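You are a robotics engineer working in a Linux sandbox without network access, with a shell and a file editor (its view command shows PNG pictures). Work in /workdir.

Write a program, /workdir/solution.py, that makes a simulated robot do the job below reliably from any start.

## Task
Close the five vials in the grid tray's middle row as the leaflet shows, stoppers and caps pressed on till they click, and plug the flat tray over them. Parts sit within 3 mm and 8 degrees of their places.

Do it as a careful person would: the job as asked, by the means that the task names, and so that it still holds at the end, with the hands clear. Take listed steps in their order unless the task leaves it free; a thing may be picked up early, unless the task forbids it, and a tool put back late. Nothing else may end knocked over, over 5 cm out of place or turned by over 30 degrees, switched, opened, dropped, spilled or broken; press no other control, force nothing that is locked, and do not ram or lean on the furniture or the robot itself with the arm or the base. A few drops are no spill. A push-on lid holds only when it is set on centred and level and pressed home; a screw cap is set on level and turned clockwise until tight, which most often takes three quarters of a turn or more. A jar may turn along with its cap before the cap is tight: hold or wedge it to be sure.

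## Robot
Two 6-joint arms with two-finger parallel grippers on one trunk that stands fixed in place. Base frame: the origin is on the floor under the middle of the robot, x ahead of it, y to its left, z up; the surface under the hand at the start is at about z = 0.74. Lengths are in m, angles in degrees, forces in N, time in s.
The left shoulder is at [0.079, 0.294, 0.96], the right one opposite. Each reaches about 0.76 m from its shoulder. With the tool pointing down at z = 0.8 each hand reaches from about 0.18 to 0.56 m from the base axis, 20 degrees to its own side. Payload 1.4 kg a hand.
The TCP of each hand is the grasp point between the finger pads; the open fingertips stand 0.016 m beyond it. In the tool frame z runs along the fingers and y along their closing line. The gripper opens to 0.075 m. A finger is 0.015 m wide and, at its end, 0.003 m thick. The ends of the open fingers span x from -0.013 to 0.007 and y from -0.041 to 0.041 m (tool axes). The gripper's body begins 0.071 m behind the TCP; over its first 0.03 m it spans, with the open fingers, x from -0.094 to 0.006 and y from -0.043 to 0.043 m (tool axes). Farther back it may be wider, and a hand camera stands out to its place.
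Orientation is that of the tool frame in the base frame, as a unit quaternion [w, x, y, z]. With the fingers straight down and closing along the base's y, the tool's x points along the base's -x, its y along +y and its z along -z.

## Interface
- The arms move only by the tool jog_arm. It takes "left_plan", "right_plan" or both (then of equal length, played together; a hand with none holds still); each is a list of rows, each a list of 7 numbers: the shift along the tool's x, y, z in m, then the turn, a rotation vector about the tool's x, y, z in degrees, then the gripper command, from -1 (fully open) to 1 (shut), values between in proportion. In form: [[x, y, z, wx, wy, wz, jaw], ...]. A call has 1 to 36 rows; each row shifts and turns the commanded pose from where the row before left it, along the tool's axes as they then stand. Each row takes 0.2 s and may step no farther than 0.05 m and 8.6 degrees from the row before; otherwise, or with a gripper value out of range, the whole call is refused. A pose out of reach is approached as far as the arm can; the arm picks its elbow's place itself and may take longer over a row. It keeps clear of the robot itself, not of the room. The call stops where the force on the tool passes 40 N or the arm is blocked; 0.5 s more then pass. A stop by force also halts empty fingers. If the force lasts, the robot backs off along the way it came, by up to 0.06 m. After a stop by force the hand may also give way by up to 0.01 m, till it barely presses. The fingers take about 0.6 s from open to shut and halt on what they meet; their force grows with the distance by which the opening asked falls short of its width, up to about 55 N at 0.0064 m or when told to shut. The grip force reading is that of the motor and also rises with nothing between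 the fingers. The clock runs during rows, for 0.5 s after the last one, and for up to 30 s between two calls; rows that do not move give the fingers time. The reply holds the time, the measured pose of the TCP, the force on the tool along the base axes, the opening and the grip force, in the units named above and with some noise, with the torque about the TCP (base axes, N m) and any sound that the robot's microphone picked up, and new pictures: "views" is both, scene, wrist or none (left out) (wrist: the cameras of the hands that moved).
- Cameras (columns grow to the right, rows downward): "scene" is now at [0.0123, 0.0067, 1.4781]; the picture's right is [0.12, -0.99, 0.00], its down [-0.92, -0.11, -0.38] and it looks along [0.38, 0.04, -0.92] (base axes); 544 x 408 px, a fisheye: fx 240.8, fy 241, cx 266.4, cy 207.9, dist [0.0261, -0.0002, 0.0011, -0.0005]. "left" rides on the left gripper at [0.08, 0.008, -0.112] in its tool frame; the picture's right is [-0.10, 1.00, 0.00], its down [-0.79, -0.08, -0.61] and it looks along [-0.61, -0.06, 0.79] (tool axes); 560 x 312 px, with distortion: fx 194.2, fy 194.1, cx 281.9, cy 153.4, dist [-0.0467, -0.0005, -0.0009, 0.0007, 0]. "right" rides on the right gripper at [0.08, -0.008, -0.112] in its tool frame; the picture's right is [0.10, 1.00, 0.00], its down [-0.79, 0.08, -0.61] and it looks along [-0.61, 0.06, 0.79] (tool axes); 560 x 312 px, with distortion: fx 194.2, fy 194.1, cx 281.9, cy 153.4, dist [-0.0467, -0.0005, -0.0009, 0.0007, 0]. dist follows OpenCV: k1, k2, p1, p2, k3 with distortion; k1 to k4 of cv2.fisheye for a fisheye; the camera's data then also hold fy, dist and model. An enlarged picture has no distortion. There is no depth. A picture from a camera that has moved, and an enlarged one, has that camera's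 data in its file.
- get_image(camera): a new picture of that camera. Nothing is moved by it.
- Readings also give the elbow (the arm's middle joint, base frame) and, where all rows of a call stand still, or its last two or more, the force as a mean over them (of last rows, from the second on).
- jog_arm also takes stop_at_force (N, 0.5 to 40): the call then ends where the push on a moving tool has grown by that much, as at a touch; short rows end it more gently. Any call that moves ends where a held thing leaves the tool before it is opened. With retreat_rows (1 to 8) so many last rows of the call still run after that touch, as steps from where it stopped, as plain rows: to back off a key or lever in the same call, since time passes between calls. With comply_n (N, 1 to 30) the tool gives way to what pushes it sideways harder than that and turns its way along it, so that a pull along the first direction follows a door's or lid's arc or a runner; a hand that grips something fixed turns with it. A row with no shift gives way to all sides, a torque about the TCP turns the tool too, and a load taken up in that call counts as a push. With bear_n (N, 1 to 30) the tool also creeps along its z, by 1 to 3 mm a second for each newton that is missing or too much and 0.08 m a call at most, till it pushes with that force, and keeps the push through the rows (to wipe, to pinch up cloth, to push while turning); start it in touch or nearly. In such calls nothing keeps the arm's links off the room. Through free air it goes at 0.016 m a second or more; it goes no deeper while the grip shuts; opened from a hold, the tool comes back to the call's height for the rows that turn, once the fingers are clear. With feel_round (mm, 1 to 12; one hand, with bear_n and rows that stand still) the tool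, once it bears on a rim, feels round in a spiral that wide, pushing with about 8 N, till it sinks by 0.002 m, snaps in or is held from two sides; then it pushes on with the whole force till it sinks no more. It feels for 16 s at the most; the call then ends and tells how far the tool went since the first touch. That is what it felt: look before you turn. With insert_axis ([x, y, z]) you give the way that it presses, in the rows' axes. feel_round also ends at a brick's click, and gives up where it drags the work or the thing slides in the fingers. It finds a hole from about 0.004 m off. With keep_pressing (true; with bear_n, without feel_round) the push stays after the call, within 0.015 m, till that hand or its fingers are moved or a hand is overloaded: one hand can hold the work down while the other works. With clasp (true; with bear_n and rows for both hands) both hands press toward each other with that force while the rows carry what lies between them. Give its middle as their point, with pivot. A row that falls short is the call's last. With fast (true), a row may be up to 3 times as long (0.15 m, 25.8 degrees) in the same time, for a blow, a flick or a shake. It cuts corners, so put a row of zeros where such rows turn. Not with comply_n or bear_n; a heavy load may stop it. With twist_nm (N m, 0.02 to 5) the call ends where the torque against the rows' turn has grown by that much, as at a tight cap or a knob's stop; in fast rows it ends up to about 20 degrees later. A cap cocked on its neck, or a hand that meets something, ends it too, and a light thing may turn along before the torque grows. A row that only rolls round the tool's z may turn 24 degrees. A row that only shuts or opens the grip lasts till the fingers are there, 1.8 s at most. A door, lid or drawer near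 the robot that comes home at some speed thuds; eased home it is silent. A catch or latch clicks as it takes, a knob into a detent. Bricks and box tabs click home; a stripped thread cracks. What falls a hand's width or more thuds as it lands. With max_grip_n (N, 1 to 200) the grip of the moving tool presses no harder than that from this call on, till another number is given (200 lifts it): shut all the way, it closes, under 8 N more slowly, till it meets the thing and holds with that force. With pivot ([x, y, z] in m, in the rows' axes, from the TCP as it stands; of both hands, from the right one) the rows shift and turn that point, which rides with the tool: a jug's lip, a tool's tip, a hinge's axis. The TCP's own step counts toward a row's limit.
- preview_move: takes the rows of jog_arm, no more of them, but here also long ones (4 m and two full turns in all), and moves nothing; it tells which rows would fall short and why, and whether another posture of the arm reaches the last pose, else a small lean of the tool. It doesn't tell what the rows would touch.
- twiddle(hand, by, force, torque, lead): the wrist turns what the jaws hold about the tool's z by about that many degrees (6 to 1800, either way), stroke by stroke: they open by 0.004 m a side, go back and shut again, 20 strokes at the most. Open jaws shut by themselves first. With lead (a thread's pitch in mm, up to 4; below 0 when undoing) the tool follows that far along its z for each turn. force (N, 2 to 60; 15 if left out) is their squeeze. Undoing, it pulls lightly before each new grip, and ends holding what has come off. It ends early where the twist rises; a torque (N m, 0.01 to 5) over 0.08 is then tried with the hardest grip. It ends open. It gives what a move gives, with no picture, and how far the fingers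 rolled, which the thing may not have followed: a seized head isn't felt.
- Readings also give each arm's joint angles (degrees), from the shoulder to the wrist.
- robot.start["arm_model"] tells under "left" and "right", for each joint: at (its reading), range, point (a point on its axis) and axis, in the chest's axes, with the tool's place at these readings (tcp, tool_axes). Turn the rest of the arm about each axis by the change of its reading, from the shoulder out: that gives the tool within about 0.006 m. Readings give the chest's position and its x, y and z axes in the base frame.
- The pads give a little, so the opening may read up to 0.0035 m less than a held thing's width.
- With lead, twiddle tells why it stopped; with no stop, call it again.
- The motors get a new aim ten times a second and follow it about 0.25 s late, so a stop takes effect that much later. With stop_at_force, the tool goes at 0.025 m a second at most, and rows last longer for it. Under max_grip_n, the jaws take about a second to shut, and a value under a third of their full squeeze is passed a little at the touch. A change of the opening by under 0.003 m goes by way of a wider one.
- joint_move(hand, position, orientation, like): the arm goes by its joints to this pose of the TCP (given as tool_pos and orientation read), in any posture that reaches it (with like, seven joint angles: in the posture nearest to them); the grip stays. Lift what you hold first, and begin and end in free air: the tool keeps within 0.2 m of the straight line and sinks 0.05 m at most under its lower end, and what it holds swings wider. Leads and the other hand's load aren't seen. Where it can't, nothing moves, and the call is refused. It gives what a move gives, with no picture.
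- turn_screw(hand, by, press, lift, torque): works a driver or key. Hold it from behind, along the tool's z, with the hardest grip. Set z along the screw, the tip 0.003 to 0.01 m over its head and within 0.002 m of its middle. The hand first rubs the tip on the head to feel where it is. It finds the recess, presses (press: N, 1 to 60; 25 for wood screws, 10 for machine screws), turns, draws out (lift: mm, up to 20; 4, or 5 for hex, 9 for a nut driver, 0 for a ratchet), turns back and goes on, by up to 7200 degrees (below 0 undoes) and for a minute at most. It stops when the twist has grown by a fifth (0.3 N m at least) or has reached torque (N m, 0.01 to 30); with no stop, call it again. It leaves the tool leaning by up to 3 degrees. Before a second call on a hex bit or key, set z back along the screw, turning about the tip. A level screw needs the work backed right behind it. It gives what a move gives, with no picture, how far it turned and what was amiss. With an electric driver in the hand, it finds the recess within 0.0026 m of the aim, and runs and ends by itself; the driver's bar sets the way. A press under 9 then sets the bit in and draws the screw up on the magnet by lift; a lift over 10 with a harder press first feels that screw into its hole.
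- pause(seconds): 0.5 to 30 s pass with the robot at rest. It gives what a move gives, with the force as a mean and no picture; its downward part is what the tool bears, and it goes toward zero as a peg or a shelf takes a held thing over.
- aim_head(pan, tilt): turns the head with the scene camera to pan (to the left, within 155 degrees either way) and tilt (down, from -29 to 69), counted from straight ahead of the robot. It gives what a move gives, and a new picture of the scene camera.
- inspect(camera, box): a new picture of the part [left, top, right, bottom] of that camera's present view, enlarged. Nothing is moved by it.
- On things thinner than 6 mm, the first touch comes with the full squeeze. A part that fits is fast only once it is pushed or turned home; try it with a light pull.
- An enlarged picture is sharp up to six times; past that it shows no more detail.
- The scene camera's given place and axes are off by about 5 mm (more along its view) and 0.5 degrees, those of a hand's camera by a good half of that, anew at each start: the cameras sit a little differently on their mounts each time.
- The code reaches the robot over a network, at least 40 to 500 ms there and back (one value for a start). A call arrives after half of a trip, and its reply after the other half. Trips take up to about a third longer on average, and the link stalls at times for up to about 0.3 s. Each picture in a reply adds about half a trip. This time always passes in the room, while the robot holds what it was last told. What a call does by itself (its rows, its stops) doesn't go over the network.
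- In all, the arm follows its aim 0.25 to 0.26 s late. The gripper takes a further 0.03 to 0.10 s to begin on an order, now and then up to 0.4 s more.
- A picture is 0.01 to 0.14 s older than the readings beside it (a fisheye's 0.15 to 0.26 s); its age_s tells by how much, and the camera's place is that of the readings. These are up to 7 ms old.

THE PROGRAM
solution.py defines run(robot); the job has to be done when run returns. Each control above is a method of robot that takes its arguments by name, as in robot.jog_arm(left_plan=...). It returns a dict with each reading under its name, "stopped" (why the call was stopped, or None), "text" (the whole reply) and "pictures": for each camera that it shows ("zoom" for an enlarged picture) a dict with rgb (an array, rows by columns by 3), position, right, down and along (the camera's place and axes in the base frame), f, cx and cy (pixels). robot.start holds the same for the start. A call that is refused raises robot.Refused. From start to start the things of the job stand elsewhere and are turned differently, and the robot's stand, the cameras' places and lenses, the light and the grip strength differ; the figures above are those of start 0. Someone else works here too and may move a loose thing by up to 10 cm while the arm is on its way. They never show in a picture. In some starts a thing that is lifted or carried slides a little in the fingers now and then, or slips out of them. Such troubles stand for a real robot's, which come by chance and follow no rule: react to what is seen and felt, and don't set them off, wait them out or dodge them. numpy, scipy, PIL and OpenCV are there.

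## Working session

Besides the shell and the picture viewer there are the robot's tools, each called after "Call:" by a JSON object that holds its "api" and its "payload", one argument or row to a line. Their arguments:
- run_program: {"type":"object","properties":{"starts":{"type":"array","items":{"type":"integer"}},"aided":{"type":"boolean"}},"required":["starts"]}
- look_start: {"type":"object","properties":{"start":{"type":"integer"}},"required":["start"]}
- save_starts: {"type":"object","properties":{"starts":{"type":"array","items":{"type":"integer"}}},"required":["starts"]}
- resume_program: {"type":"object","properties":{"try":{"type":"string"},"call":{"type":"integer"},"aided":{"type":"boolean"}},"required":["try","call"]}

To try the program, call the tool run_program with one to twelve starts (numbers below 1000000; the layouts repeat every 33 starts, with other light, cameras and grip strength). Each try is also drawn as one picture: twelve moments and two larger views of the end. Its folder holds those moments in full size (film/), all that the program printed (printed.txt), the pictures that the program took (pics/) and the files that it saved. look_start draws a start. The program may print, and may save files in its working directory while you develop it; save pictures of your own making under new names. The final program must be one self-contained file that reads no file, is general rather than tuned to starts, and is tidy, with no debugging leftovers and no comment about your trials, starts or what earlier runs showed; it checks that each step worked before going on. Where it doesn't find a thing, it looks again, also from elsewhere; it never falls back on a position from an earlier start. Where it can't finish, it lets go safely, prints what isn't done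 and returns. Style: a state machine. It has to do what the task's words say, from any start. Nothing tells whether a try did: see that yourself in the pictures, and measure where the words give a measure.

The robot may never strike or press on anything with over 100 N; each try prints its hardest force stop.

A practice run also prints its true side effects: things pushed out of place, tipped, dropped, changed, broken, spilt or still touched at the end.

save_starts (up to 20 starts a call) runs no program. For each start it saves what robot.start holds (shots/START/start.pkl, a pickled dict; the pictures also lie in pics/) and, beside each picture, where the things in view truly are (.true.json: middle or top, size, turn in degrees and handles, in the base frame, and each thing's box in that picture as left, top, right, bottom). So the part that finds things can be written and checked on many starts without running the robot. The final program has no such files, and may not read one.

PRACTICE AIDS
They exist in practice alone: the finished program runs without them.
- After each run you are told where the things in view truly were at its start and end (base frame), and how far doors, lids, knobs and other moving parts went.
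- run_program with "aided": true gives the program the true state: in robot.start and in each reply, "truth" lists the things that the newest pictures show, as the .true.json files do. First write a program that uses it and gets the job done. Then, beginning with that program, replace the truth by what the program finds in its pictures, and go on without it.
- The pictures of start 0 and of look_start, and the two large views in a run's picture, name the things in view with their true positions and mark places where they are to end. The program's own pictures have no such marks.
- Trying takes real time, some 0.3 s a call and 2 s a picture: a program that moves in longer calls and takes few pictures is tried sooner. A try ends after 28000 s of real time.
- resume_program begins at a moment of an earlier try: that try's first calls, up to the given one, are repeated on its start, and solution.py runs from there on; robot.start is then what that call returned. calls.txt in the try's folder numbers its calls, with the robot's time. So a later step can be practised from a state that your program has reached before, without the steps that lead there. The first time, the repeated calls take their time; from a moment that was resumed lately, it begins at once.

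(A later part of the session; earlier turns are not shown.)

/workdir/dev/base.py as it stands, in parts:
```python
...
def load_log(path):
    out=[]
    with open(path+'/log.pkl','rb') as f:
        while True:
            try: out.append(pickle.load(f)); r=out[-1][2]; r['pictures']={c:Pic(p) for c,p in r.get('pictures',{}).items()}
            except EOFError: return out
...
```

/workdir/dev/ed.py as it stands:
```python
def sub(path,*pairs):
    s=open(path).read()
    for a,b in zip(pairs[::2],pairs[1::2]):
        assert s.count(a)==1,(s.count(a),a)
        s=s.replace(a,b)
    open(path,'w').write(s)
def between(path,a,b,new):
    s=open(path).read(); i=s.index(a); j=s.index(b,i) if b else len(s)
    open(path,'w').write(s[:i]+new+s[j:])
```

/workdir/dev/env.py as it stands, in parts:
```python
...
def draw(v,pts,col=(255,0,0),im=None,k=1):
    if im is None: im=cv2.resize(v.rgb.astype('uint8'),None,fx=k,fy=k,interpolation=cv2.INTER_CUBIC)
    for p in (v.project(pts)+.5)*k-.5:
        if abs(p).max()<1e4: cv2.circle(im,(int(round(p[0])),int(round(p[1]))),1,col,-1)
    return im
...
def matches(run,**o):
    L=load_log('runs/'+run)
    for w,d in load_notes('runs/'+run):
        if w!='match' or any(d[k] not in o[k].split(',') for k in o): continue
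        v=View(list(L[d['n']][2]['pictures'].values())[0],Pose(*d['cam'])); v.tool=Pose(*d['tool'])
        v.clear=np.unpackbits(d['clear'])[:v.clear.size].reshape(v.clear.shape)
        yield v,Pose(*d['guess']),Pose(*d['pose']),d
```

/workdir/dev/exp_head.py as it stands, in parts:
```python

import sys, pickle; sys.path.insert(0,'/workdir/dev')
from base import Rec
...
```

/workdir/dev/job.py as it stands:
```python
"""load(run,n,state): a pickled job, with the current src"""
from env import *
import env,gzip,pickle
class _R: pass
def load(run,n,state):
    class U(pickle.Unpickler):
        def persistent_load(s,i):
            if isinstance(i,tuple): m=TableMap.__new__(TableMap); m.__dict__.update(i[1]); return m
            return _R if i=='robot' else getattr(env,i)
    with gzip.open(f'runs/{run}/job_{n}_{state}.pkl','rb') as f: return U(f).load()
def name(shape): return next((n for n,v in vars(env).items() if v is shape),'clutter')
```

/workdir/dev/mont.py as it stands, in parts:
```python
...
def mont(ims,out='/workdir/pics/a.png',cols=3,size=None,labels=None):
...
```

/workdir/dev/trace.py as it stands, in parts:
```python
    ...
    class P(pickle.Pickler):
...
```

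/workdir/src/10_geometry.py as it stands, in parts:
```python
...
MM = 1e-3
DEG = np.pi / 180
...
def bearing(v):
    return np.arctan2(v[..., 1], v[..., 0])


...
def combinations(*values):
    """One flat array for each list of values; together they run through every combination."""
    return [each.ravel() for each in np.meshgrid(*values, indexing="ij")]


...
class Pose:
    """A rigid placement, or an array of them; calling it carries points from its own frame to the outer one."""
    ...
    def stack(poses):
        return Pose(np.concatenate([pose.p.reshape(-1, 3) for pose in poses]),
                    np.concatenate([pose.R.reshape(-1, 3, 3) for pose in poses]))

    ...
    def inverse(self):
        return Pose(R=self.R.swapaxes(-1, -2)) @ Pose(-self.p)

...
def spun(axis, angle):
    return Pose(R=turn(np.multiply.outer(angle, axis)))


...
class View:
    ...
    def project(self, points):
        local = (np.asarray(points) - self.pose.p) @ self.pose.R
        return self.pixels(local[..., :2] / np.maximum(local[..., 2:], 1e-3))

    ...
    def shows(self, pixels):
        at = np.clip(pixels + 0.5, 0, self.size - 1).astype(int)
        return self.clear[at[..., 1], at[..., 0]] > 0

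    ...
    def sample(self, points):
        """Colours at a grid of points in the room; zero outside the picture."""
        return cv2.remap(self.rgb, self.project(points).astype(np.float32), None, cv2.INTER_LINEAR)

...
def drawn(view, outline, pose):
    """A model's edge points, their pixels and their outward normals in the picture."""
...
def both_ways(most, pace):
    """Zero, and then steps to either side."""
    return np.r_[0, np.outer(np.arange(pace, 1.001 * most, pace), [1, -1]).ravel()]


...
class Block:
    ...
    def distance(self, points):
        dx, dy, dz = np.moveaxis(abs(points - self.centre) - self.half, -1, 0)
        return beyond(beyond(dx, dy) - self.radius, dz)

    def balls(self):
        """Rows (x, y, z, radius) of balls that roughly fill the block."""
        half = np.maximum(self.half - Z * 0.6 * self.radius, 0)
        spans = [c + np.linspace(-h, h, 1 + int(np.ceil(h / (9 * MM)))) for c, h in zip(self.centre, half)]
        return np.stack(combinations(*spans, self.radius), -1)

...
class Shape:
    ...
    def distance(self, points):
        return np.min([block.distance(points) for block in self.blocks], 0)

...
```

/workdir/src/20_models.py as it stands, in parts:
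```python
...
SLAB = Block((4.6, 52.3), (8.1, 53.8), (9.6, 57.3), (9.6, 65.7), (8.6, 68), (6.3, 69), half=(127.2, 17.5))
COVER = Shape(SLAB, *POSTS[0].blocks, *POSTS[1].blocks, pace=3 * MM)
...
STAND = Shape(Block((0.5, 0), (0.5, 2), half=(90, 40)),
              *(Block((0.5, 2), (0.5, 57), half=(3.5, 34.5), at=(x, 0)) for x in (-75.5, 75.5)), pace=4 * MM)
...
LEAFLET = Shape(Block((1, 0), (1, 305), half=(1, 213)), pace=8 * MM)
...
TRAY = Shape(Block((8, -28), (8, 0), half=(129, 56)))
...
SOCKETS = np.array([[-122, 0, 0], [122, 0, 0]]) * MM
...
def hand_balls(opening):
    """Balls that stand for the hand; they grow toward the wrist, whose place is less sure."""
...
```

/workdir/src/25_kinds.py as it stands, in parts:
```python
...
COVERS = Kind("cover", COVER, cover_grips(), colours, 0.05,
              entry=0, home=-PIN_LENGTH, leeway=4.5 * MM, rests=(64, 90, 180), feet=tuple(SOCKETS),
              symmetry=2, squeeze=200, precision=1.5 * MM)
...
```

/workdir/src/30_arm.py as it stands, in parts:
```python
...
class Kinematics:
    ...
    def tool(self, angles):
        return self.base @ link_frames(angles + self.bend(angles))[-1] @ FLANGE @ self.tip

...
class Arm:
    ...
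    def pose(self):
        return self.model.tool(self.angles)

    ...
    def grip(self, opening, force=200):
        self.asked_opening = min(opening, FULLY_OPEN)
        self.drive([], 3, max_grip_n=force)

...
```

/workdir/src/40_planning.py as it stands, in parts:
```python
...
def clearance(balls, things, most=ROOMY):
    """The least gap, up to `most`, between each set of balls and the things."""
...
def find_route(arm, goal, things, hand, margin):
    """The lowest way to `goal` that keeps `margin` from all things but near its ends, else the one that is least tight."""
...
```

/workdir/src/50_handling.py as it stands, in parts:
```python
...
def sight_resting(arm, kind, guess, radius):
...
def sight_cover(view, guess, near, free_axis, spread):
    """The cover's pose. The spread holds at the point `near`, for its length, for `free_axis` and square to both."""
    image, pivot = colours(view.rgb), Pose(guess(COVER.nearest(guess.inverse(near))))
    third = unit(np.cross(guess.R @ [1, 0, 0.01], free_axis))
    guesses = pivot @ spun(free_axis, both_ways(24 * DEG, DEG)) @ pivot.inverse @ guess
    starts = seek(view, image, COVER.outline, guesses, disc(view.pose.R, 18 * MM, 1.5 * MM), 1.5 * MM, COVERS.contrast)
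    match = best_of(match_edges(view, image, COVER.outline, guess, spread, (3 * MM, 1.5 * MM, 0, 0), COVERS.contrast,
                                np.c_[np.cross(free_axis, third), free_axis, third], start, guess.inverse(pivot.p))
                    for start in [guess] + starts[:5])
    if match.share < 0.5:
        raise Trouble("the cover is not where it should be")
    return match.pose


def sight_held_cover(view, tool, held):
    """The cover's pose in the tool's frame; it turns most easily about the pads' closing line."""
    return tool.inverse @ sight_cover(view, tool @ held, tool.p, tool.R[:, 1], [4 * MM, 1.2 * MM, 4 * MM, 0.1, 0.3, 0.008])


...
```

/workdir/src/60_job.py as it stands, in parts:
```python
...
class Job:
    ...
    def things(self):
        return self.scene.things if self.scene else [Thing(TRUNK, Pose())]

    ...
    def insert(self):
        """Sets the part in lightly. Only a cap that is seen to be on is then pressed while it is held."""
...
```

View /workdir/pics/a.png

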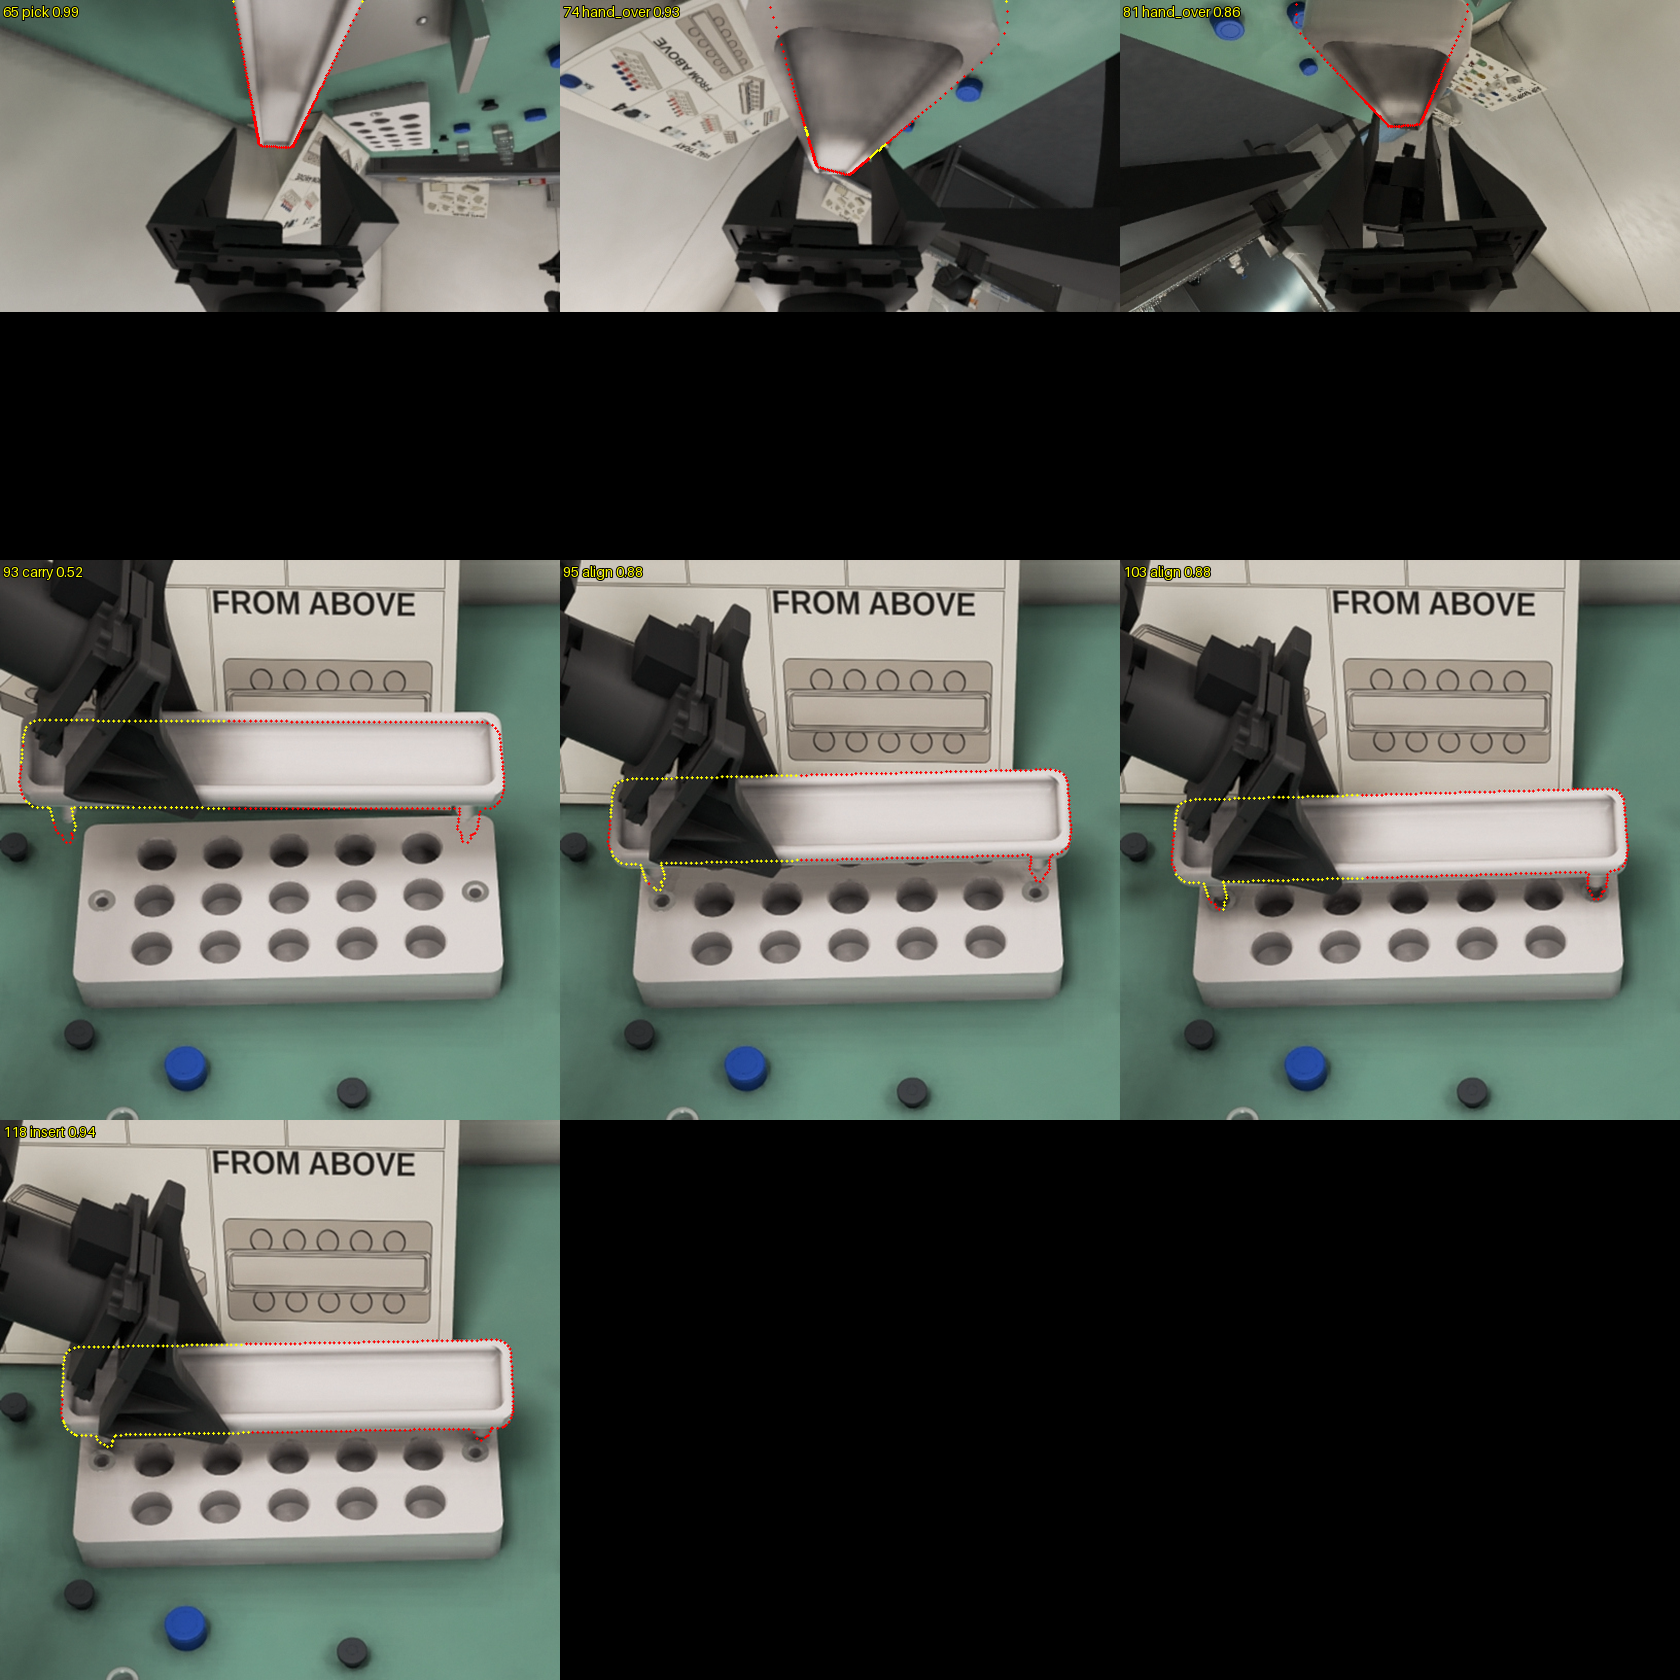

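```bash
cd /workdir && ls runs/023_start3/*.pkl | tr '\n' ' '; cat > dev/t28.py <<'EOF'
from job import *
for n,s in ((62,'pick'),(131,'choose'),(165,'choose'),(201,'choose')):
    j=load('023_start3',n,s)
    print([(t.pose.p*1e3,round(bearing(t.pose.R[:,0])/DEG,1)) for t in j.things if t.shape in (STAND,TRAY,LEAFLET)])
j=load('023_start3',72,'hand_over'); a=j.arm
hand=np.r_[hand_balls(a.opening),j.load]
r=find_route(a,j.plan.target@j.held.inverse,j.things,hand,.022)
print(a.pose.p*1e3, a.aim.p*1e3-a.read.p*1e3)
for q,_ in r:
    b=a.model.balls(q[None],hand); c=a.model.tool(q)@j.held
    g=[clearance(b,[t])[0] for t in j.things]
    print(a.model.tool(q).p*1e3,c(SOCKETS).ravel()*1e3,'%.0f'%(min(g)*1e3),name(j.things[np.argmin(g)].shape))
EOF
python3 dev/t28.py
```

```text
runs/023_start3/job_0_survey.pkl runs/023_start3/job_119_align.pkl runs/023_start3/job_119_recover.pkl runs/023_start3/job_121_survey.pkl runs/023_start3/job_131_choose.pkl runs/023_start3/job_131_set_down.pkl runs/023_start3/job_155_survey.pkl runs/023_start3/job_165_choose.pkl runs/023_start3/job_165_pick.pkl runs/023_start3/job_177_hand_over.pkl runs/023_start3/job_191_carry.pkl runs/023_start3/job_191_recover.pkl runs/023_start3/job_191_survey.pkl runs/023_start3/job_201_choose.pkl runs/023_start3/job_201_recover.pkl runs/023_start3/job_201_survey.pkl runs/023_start3/job_210_choose.pkl runs/023_start3/job_210_recover.pkl runs/023_start3/job_210_survey.pkl runs/023_start3/job_219_choose.pkl runs/023_start3/job_219_recover.pkl runs/023_start3/job_219_survey.pkl runs/023_start3/job_228_choose.pkl runs/023_start3/job_228_recover.pkl runs/023_start3/job_228_survey.pkl runs/023_start3/job_237_choose.pkl runs/023_start3/job_237_recover.pkl runs/023_start3/job_237_survey.pkl runs/023_start3/job_246_choose.pkl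 runs/023_start3/job_246_recover.pkl runs/023_start3/job_246_survey.pkl runs/023_start3/job_255_choose.pkl runs/023_start3/job_255_recover.pkl runs/023_start3/job_255_survey.pkl runs/023_start3/job_264_choose.pkl runs/023_start3/job_264_recover.pkl runs/023_start3/job_264_survey.pkl runs/023_start3/job_26_survey.pkl runs/023_start3/job_273_choose.pkl runs/023_start3/job_273_recover.pkl runs/023_start3/job_273_survey.pkl runs/023_start3/job_282_choose.pkl runs/023_start3/job_52_survey.pkl runs/023_start3/job_62_choose.pkl runs/023_start3/job_62_pick.pkl runs/023_start3/job_72_hand_over.pkl runs/023_start3/job_91_carry.pkl runs/023_start3/job_93_align.pkl runs/023_start3/log.pkl runs/023_start3/notes.pkl [(array([610.2,  69. , 768. ]), np.float64(91.7)), (array([718. , 171.8, 740. ]), np.float64(-0.1)), (array([ 606.1, -182.8,  740. ]), np.float64(-0.1))]
[(array([610.1,  68.9, 768. ]), np.float64(91.7)), (array([717.8, 171.8, 740. ]), np.float64(-0.1)), (array([ 606.6, -182.7,  740. ]), np.float64(-0.0))]
[(array([610.2,  68.9, 768. ]), np.float64(91.7)), (array([718. , 171.8, 740. ]), np.float64(-0.1)), (array([ 606.1, -182.8,  740. ]), np.float64(-0.1))]
[(array([610.1,  68.9, 768. ]), np.float64(91.7)), (array([717.8, 171.8, 740. ]), np.float64(-0.1)), (array([ 606.7, -182.7,  740. ]), np.float64(-0.0))]
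[ 650.2 -228.2  818.7] [3.4 0.6 8.5]
[ 647.5 -225.1  822.4] [ 587.1 -304.8  753.6  740.3 -115.   759.2] 8 STAND
[ 644.8 -222.1  826. ] [ 585.6 -302.6  757.1  736.8 -111.2  763. ] 12 STAND
[ 641.9 -219.   829.5] [ 584.  -300.4  760.6  733.2 -107.4  766.7] 16 STAND
[ 639.  -216.   833.1] [ 582.3 -298.2  764.1  729.5 -103.7  770.4] 20 STAND
[ 635.6 -212.8  836.9] [ 580.3 -295.8  767.9  725.3  -99.7  774.4] 24 STAND
[ 630.8 -208.4  842. ] [ 577.5 -292.7  772.9  719.4  -94.3  779.8] 29 STAND
[ 624.1 -202.6  848.7] [ 573.4 -288.5  779.6  711.   -87.1  786.8] 37 STAND
[ 614.6 -195.4  857.1] [ 567.4 -283.2  787.9  699.5  -78.1  795.5] 37 TRAY
[ 604.  -188.1  865.5] [ 560.6 -277.8  796.3  686.6  -69.   804.3] 37 TRAY
[ 592.6 -181.1  873.4] [ 553.  -272.7  804.4  672.8  -60.2  812.6] 43 TRAY
[ 580.7 -174.6  880.7] [ 545.  -267.9  811.8  658.5  -52.   820.2] 42 CLOSED_VIAL
[ 570.9 -169.8  886.1] [ 538.3 -264.3  817.3  646.9  -45.9  825.8] 33 CLOSED_VIAL
[ 561.6 -165.6  890.6] [ 531.9 -261.2  822.1  635.8  -40.6  830.5] 27 CLOSED_VIAL
[ 552.1 -161.7  894.9] [ 525.3 -258.3  826.6  624.4  -35.5  835. ] 27 CLOSED_VIAL
[ 542.3 -158.   898.8] [ 518.4 -255.6  830.7  612.8  -30.8  839.1] 30 CLOSED_VIAL
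[ 531.5 -154.4  902.6] [ 510.8 -252.9  834.8  600.   -26.   843.1] 34 CLOSED_VIAL
[ 521.6 -147.7  904.9] [ 505.7 -247.5  837.7  587.2  -17.6  845.6] 39 CLOSED_VIAL
[ 515.1 -136.   904.8] [ 506.5 -237.3  838.5  576.1   -3.6  845.8] 45 CLOSED_VIAL
[ 507.4 -123.4  904.7] [ 506.8 -225.9  839.8  563.3   11.3  845.9] 47 STAND
[ 498.1 -109.6  904.7] [ 506.5 -212.8  841.5  548.    27.6  846.1] 48 STAND
[487.8 -95.9 904.8] [ 505.5 -199.2  843.7  531.7   43.4  846.3] 50 STAND
[476.4 -82.1 905. ] [ 503.6 -184.8  846.5  513.8   59.   846.5] 53 STAND
```

```bash
cd /workdir && cat > dev/t29.py <<'EOF'
"""re-runs logged cover sightings: t29.py RUNS [n=..] ; prints the fit against truth"""
from job import *
import time,re
from multiprocessing import Pool
def cases(run):
    L=load_log('runs/'+run); jobs=sorted((int(f.split('_')[-2]),f) for f in glob.glob(f'runs/{run}/job_*_carry.pkl'))
    t0=[t for t in L[1][2]['truth'] if t['name'].endswith('grid tray')][0]
    j0=load(run,int(sorted(glob.glob(f'runs/{run}/job_*_choose.pkl'),key=lambda f:int(f.split('_')[-2]))[0].split('_')[-2]),'choose'); off=(j0.scene.tray.p-t0['centre'])*[1,1,0]
    for v,g,p,d in matches(run,fn='sight_cover'):
        t=[t for t in L[d['n']][2].get('truth') or [] if t['name'].endswith('cover tray')]; head=v.pose.p[2]>1.3
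        if d['who']=='check': f=lambda v=v,g=g:sight_cover(v,g,g.p,Z,[2*MM,.03,2*MM,.1,.01,.1])
        elif head:
            j=load(run,max(n for n,_ in jobs if n<=d['n']),'carry'); tool=g@j.plan.grip.poses
            if j.plan.grip.widths<.014: continue
            f=lambda v=v,g=g,tool=tool:tool@sight_held_cover(v,tool,tool.inverse@g)
        elif COVER.distance(g.inverse(v.tool(Z*.012)))<.005: f=lambda v=v,g=g:v.tool@sight_held_cover(v,v.tool,v.tool.inverse@g)
        else:
            class A: pose=v.tool; look=staticmethod(lambda v=v:v)
            f=lambda A=A,g=g:sight_resting(A,COVERS,g,0)
        yield v,g,p,d,t and t[0],off,f,head
def one(run):
    o=[];ims=[]
    for v,g,p,d,t,off,f,head in cases(run):
        if N and d['n'] not in N: continue
        t0=time.time(); M=[]; bo=env.best_of; env.best_of=lambda m:(M.append(bo(m)),M[-1])[1]
        try: q=f()
        except Trouble: q=g
        env.best_of=bo
        e=lambda q:f"{((q(COVER.centre)-t['centre']-off)*1e3).round()} {q.tilt/DEG-t.get('tilt',0):5.1f}" if t else ''
        o.append(f"{run} {d['n']:4d} {d['who']:9s} {'H' if head else 'w'} old {d['share']:.2f} {e(p):24s} new {M[-1].share:.2f} {e(q):24s} {time.time()-t0:.1f}s {'<<<' if t and abs(q.tilt/DEG-t.get('tilt',0))>2.5 else ''}")
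        if N: ims.append(draw(v,q(drawn(v,COVER.outline,q)[0]),k=2))
    return '\n'.join(o),ims
N=[int(x) for a in sys.argv if a.startswith('n=') for x in a[2:].split(',')]
if __name__=='__main__':
    I=[]
    with Pool(2) as P:
        for r,ims in P.imap(one,[a for a in sys.argv[1:] if '=' not in a]): print(r,flush=True); I+=ims
    if I: mont(I,cols=2,size=1000)
EOF
export OMP_NUM_THREADS=1 OPENBLAS_NUM_THREADS=1
python3 - <<'EOF'
import sys; sys.path.insert(0,'/workdir/dev')
from ed import *
sub('/workdir/src/50_handling.py',
"""    guesses = pivot @ spun(free_axis, both_ways(24 * DEG, DEG)) @ pivot.inverse @ guess
""","""    angle, roll = combinations(both_ways(24 * DEG, DEG), both_ways(24 * DEG, 6 * DEG))
    guesses = pivot @ spun(free_axis, angle) @ pivot.inverse @ guess @ Pose(SLAB.centre) @ spun(X, roll) @ Pose(-SLAB.centre)
""","starts[:5]","starts[:12]")
EOF
python3 dev/t29.py 023_start3 n=74,81,95,103
```

```text
023_start3   74 hand_over w old 0.93 [-3. -1. -7.]  -9.7      new 0.92 [-3.  0. -7.]  -9.6      2.9s <<<
023_start3   81 hand_over w old 0.86 [-3. -1. -8.] -10.7      new 0.86 [-3. -1. -8.] -10.4      3.2s <<<
023_start3   95 align     H old 0.88 [-3. -0.  1.]  -9.0      new 0.92 [ 0.  0. -1.]  -0.9      2.8s 
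023_start3  103 align     H old 0.88 [-4. -0.  0.]  -7.3      new 0.90 [-4.  0. -0.]  -7.3      2.8s <<<
```

View /workdir/pics/a.png

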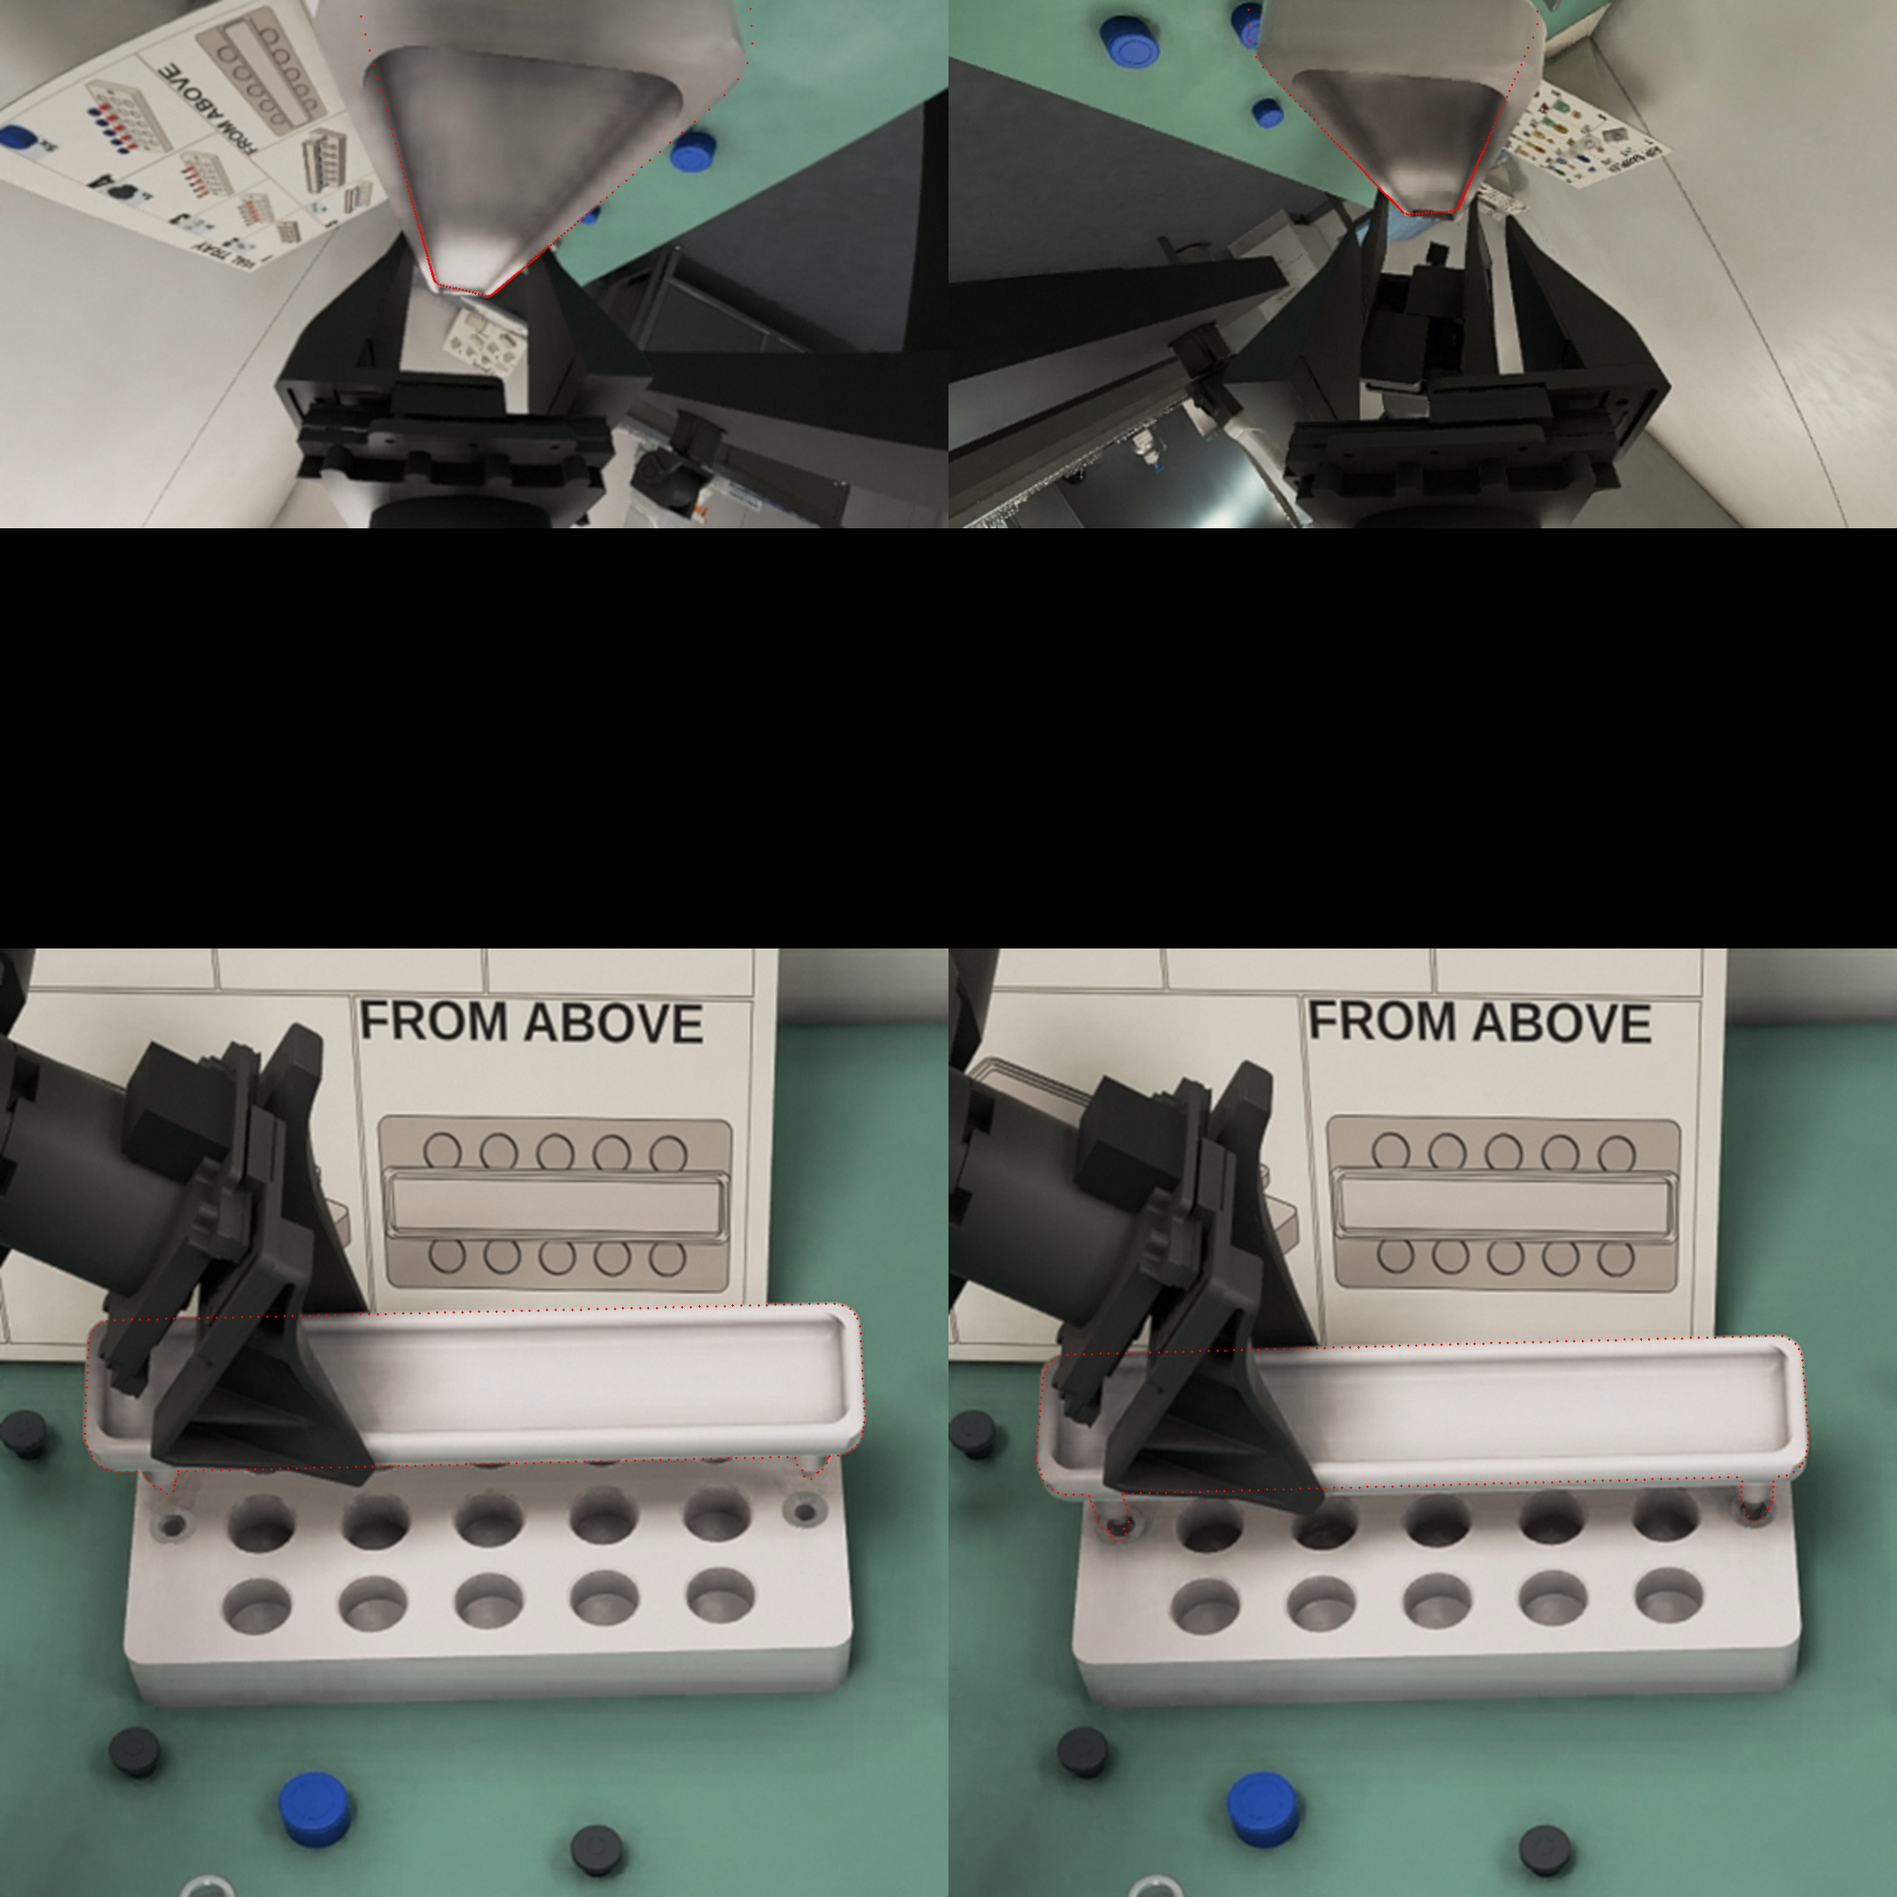

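```bash
cd /workdir && cat dev/plot.py | head -20; cat > dev/t30.py <<'EOF'
from t29 import *
rows=[]
for run in ('023_start0','023_start3','023_start10','022_start6','022_start1'):
  for v,g,p,d,t,off,f,head in cases(run):
    eye=p.inverse(v.pose.p)
    if not t or abs(p.tilt/DEG-t.get('tilt',0))>1.2 or d['share']<.85 or eye[2]<.09: continue
    if head and d['who'] not in('check','align'): continue
    ys=np.arange(-32,32,.1)*MM; xs=np.linspace(-.1,.1,60) if head else np.linspace(-.04,.04,30)+np.clip(eye[0]*.3,-.05,.05)
    G=np.stack(np.broadcast_arrays(xs[:,None],ys,.068),-1); ok=v.shows(v.project(p(G))).all(1)
    if ok.sum()<4: continue
    pr=np.log(v.sample(p(G))[ok][...,1]+20).mean(0); gr=np.gradient(cv2.GaussianBlur(pr[None],(0,0),3)[0])*10
    o=[]
    for s in (-1,1):
        m=(s*ys>.015)&(s*ys<.0235); i=np.argmax(np.where(m,s*gr,-9)); o.append('ang %4.0f y %.1f g %.2f'%(np.arctan2(s*eye[1]-.02,eye[2]-.068)/DEG,s*ys[i]*1e3,s*gr[i]))
    xs=np.arange(115,140,.1)*MM
    for s in (-1,1):
        G=np.stack(np.broadcast_arrays(s*xs,np.linspace(-.012,.012,12)[:,None],.068),-1)
        if v.shows(v.project(p(G))).all():
            pr=np.log(v.sample(p(G))[...,1]+20).mean(0); gr=np.gradient(cv2.GaussianBlur(pr[None],(0,0),3)[0])*10; i=np.argmax(np.where(xs<.134,gr,-9))
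            o.append('ang %4.0f x %.1f g %.2f'%(np.arctan2(s*eye[0]-.13,eye[2]-.068)/DEG,xs[i]*1e3,gr[i]))
    print(run,d['n'],'H' if head else 'w',*o,sep=' | ')
EOF
python3 dev/t30.py
```

```text
import numpy as np, cv2
COL=[(220,0,0),(0,150,0),(0,0,255),(200,120,0),(160,0,160),(0,160,160),(0,0,0)]
def plot(Y,title='',X=None,w=420,h=260,dots=True):
    Y=np.array(Y,float); Y=Y[:,None] if Y.ndim==1 else Y; X=np.arange(len(Y)) if X is None else np.array(X)
    im=np.full((h,w,3),255,'uint8'); lo,hi=np.nanmin(Y),np.nanmax(Y)+1e-9
    f=lambda x,y:(int(45+(x-X.min())/(np.ptp(X)+1e-9)*(w-55)),int(h-18-(y-lo)/(hi-lo)*(h-40)))
    for v in np.linspace(lo,hi,5): cv2.line(im,f(X.min(),v),f(X.max(),v),(225,)*3); cv2.putText(im,f'{v:.2f}',(0,f(0,v)[1]+4),0,0.38,(0,0,0))
    for v in np.linspace(X.min(),X.max(),4): cv2.putText(im,f'{v:.1f}',(f(v,0)[0]-25,h-3),0,0.38,(0,0,0))
    for k in range(Y.shape[1]):
        P=np.array([f(x,y) for x,y in zip(X,Y[:,k])]); cv2.polylines(im,[P],False,COL[k%7],1,cv2.LINE_AA)
        if dots:
            for p in P: cv2.circle(im,tuple(map(int,p)),1,COL[k%7],-1)
    cv2.putText(im,title,(50,14),0,0.45,(0,0,0)); return im
023_start0 | 97 | H | ang   36 y 21.9 g 0.06 | ang  -39 y 19.6 g 0.08 | ang  -12 x 129.6 g 0.17
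023_start0 | 117 | H | ang   36 y 21.9 g 0.04 | ang  -38 y 19.1 g 0.07 | ang  -11 x 129.7 g 0.11 | ang  -12 x 129.6 g 0.14
023_start3 | 65 | w | ang   -9 y 20.4 g 0.13 | ang  -20 y 20.1 g 0.24 | ang  -75 x 124.1 g 0.03
023_start3 | 167 | w | ang  -11 y 20.5 g 0.12 | ang  -33 y 20.1 g 0.14 | ang  -81 x 117.7 g 0.01
023_start10 | 65 | w | ang   -9 y 20.3 g 0.20 | ang  -17 y 19.8 g 0.15 | ang  -71 x 125.4 g 0.03
023_start10 | 91 | H | ang   45 y 22.4 g 0.04 | ang  -46 y 19.9 g 0.08 | ang   -3 x 130.2 g 0.14 | ang  -21 x 129.2 g 0.18
022_start6 | 57 | H | ang   42 y 22.2 g 0.04 | ang  -44 y 19.7 g 0.09 | ang   -8 x 129.9 g 0.17
022_start6 | 80 | H | ang   41 y 22.0 g 0.04 | ang  -43 y 19.2 g 0.09 | ang  -15 x 129.4 g 0.19 | ang   -8 x 130.0 g 0.16
022_start1 | 89 | H | ang   40 y 22.3 g 0.06 | ang  -42 y 18.9 g 0.13 | ang  -10 x 129.7 g 0.22 | ang  -13 x 129.7 g 0.24
022_start1 | 103 | H | ang   40 y 22.1 g 0.06 | ang  -42 y 19.3 g 0.13 | ang  -10 x 129.7 g 0.21 | ang  -14 x 129.8 g 0.21
022_start1 | 109 | H | ang   40 y 22.3 g 0.06 | ang  -42 y 19.4 g 0.12 | ang  -10 x 129.8 g 0.22 | ang  -14 x 129.7 g 0.23
022_start1 | 125 | H | ang   40 y 22.1 g 0.07 | ang  -42 y 19.0 g 0.14 | ang  -10 x 129.7 g 0.22 | ang  -13 x 129.6 g 0.23
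022_start1 | 132 | H | ang   40 y 22.5 g 0.06 | ang  -42 y 18.8 g 0.13 | ang  -10 x 129.7 g 0.22 | ang  -14 x 129.6 g 0.23
022_start1 | 154 | H | ang   30 y 21.6 g 0.09 | ang  -33 y 19.1 g 0.17 | ang   -9 x 129.8 g 0.23 | ang  -12 x 129.8 g 0.26
022_start1 | 179 | H | ang   40 y 21.5 g 0.07 | ang  -42 y 19.2 g 0.11 | ang  -10 x 129.8 g 0.21 | ang  -13 x 129.9 g 0.23
```

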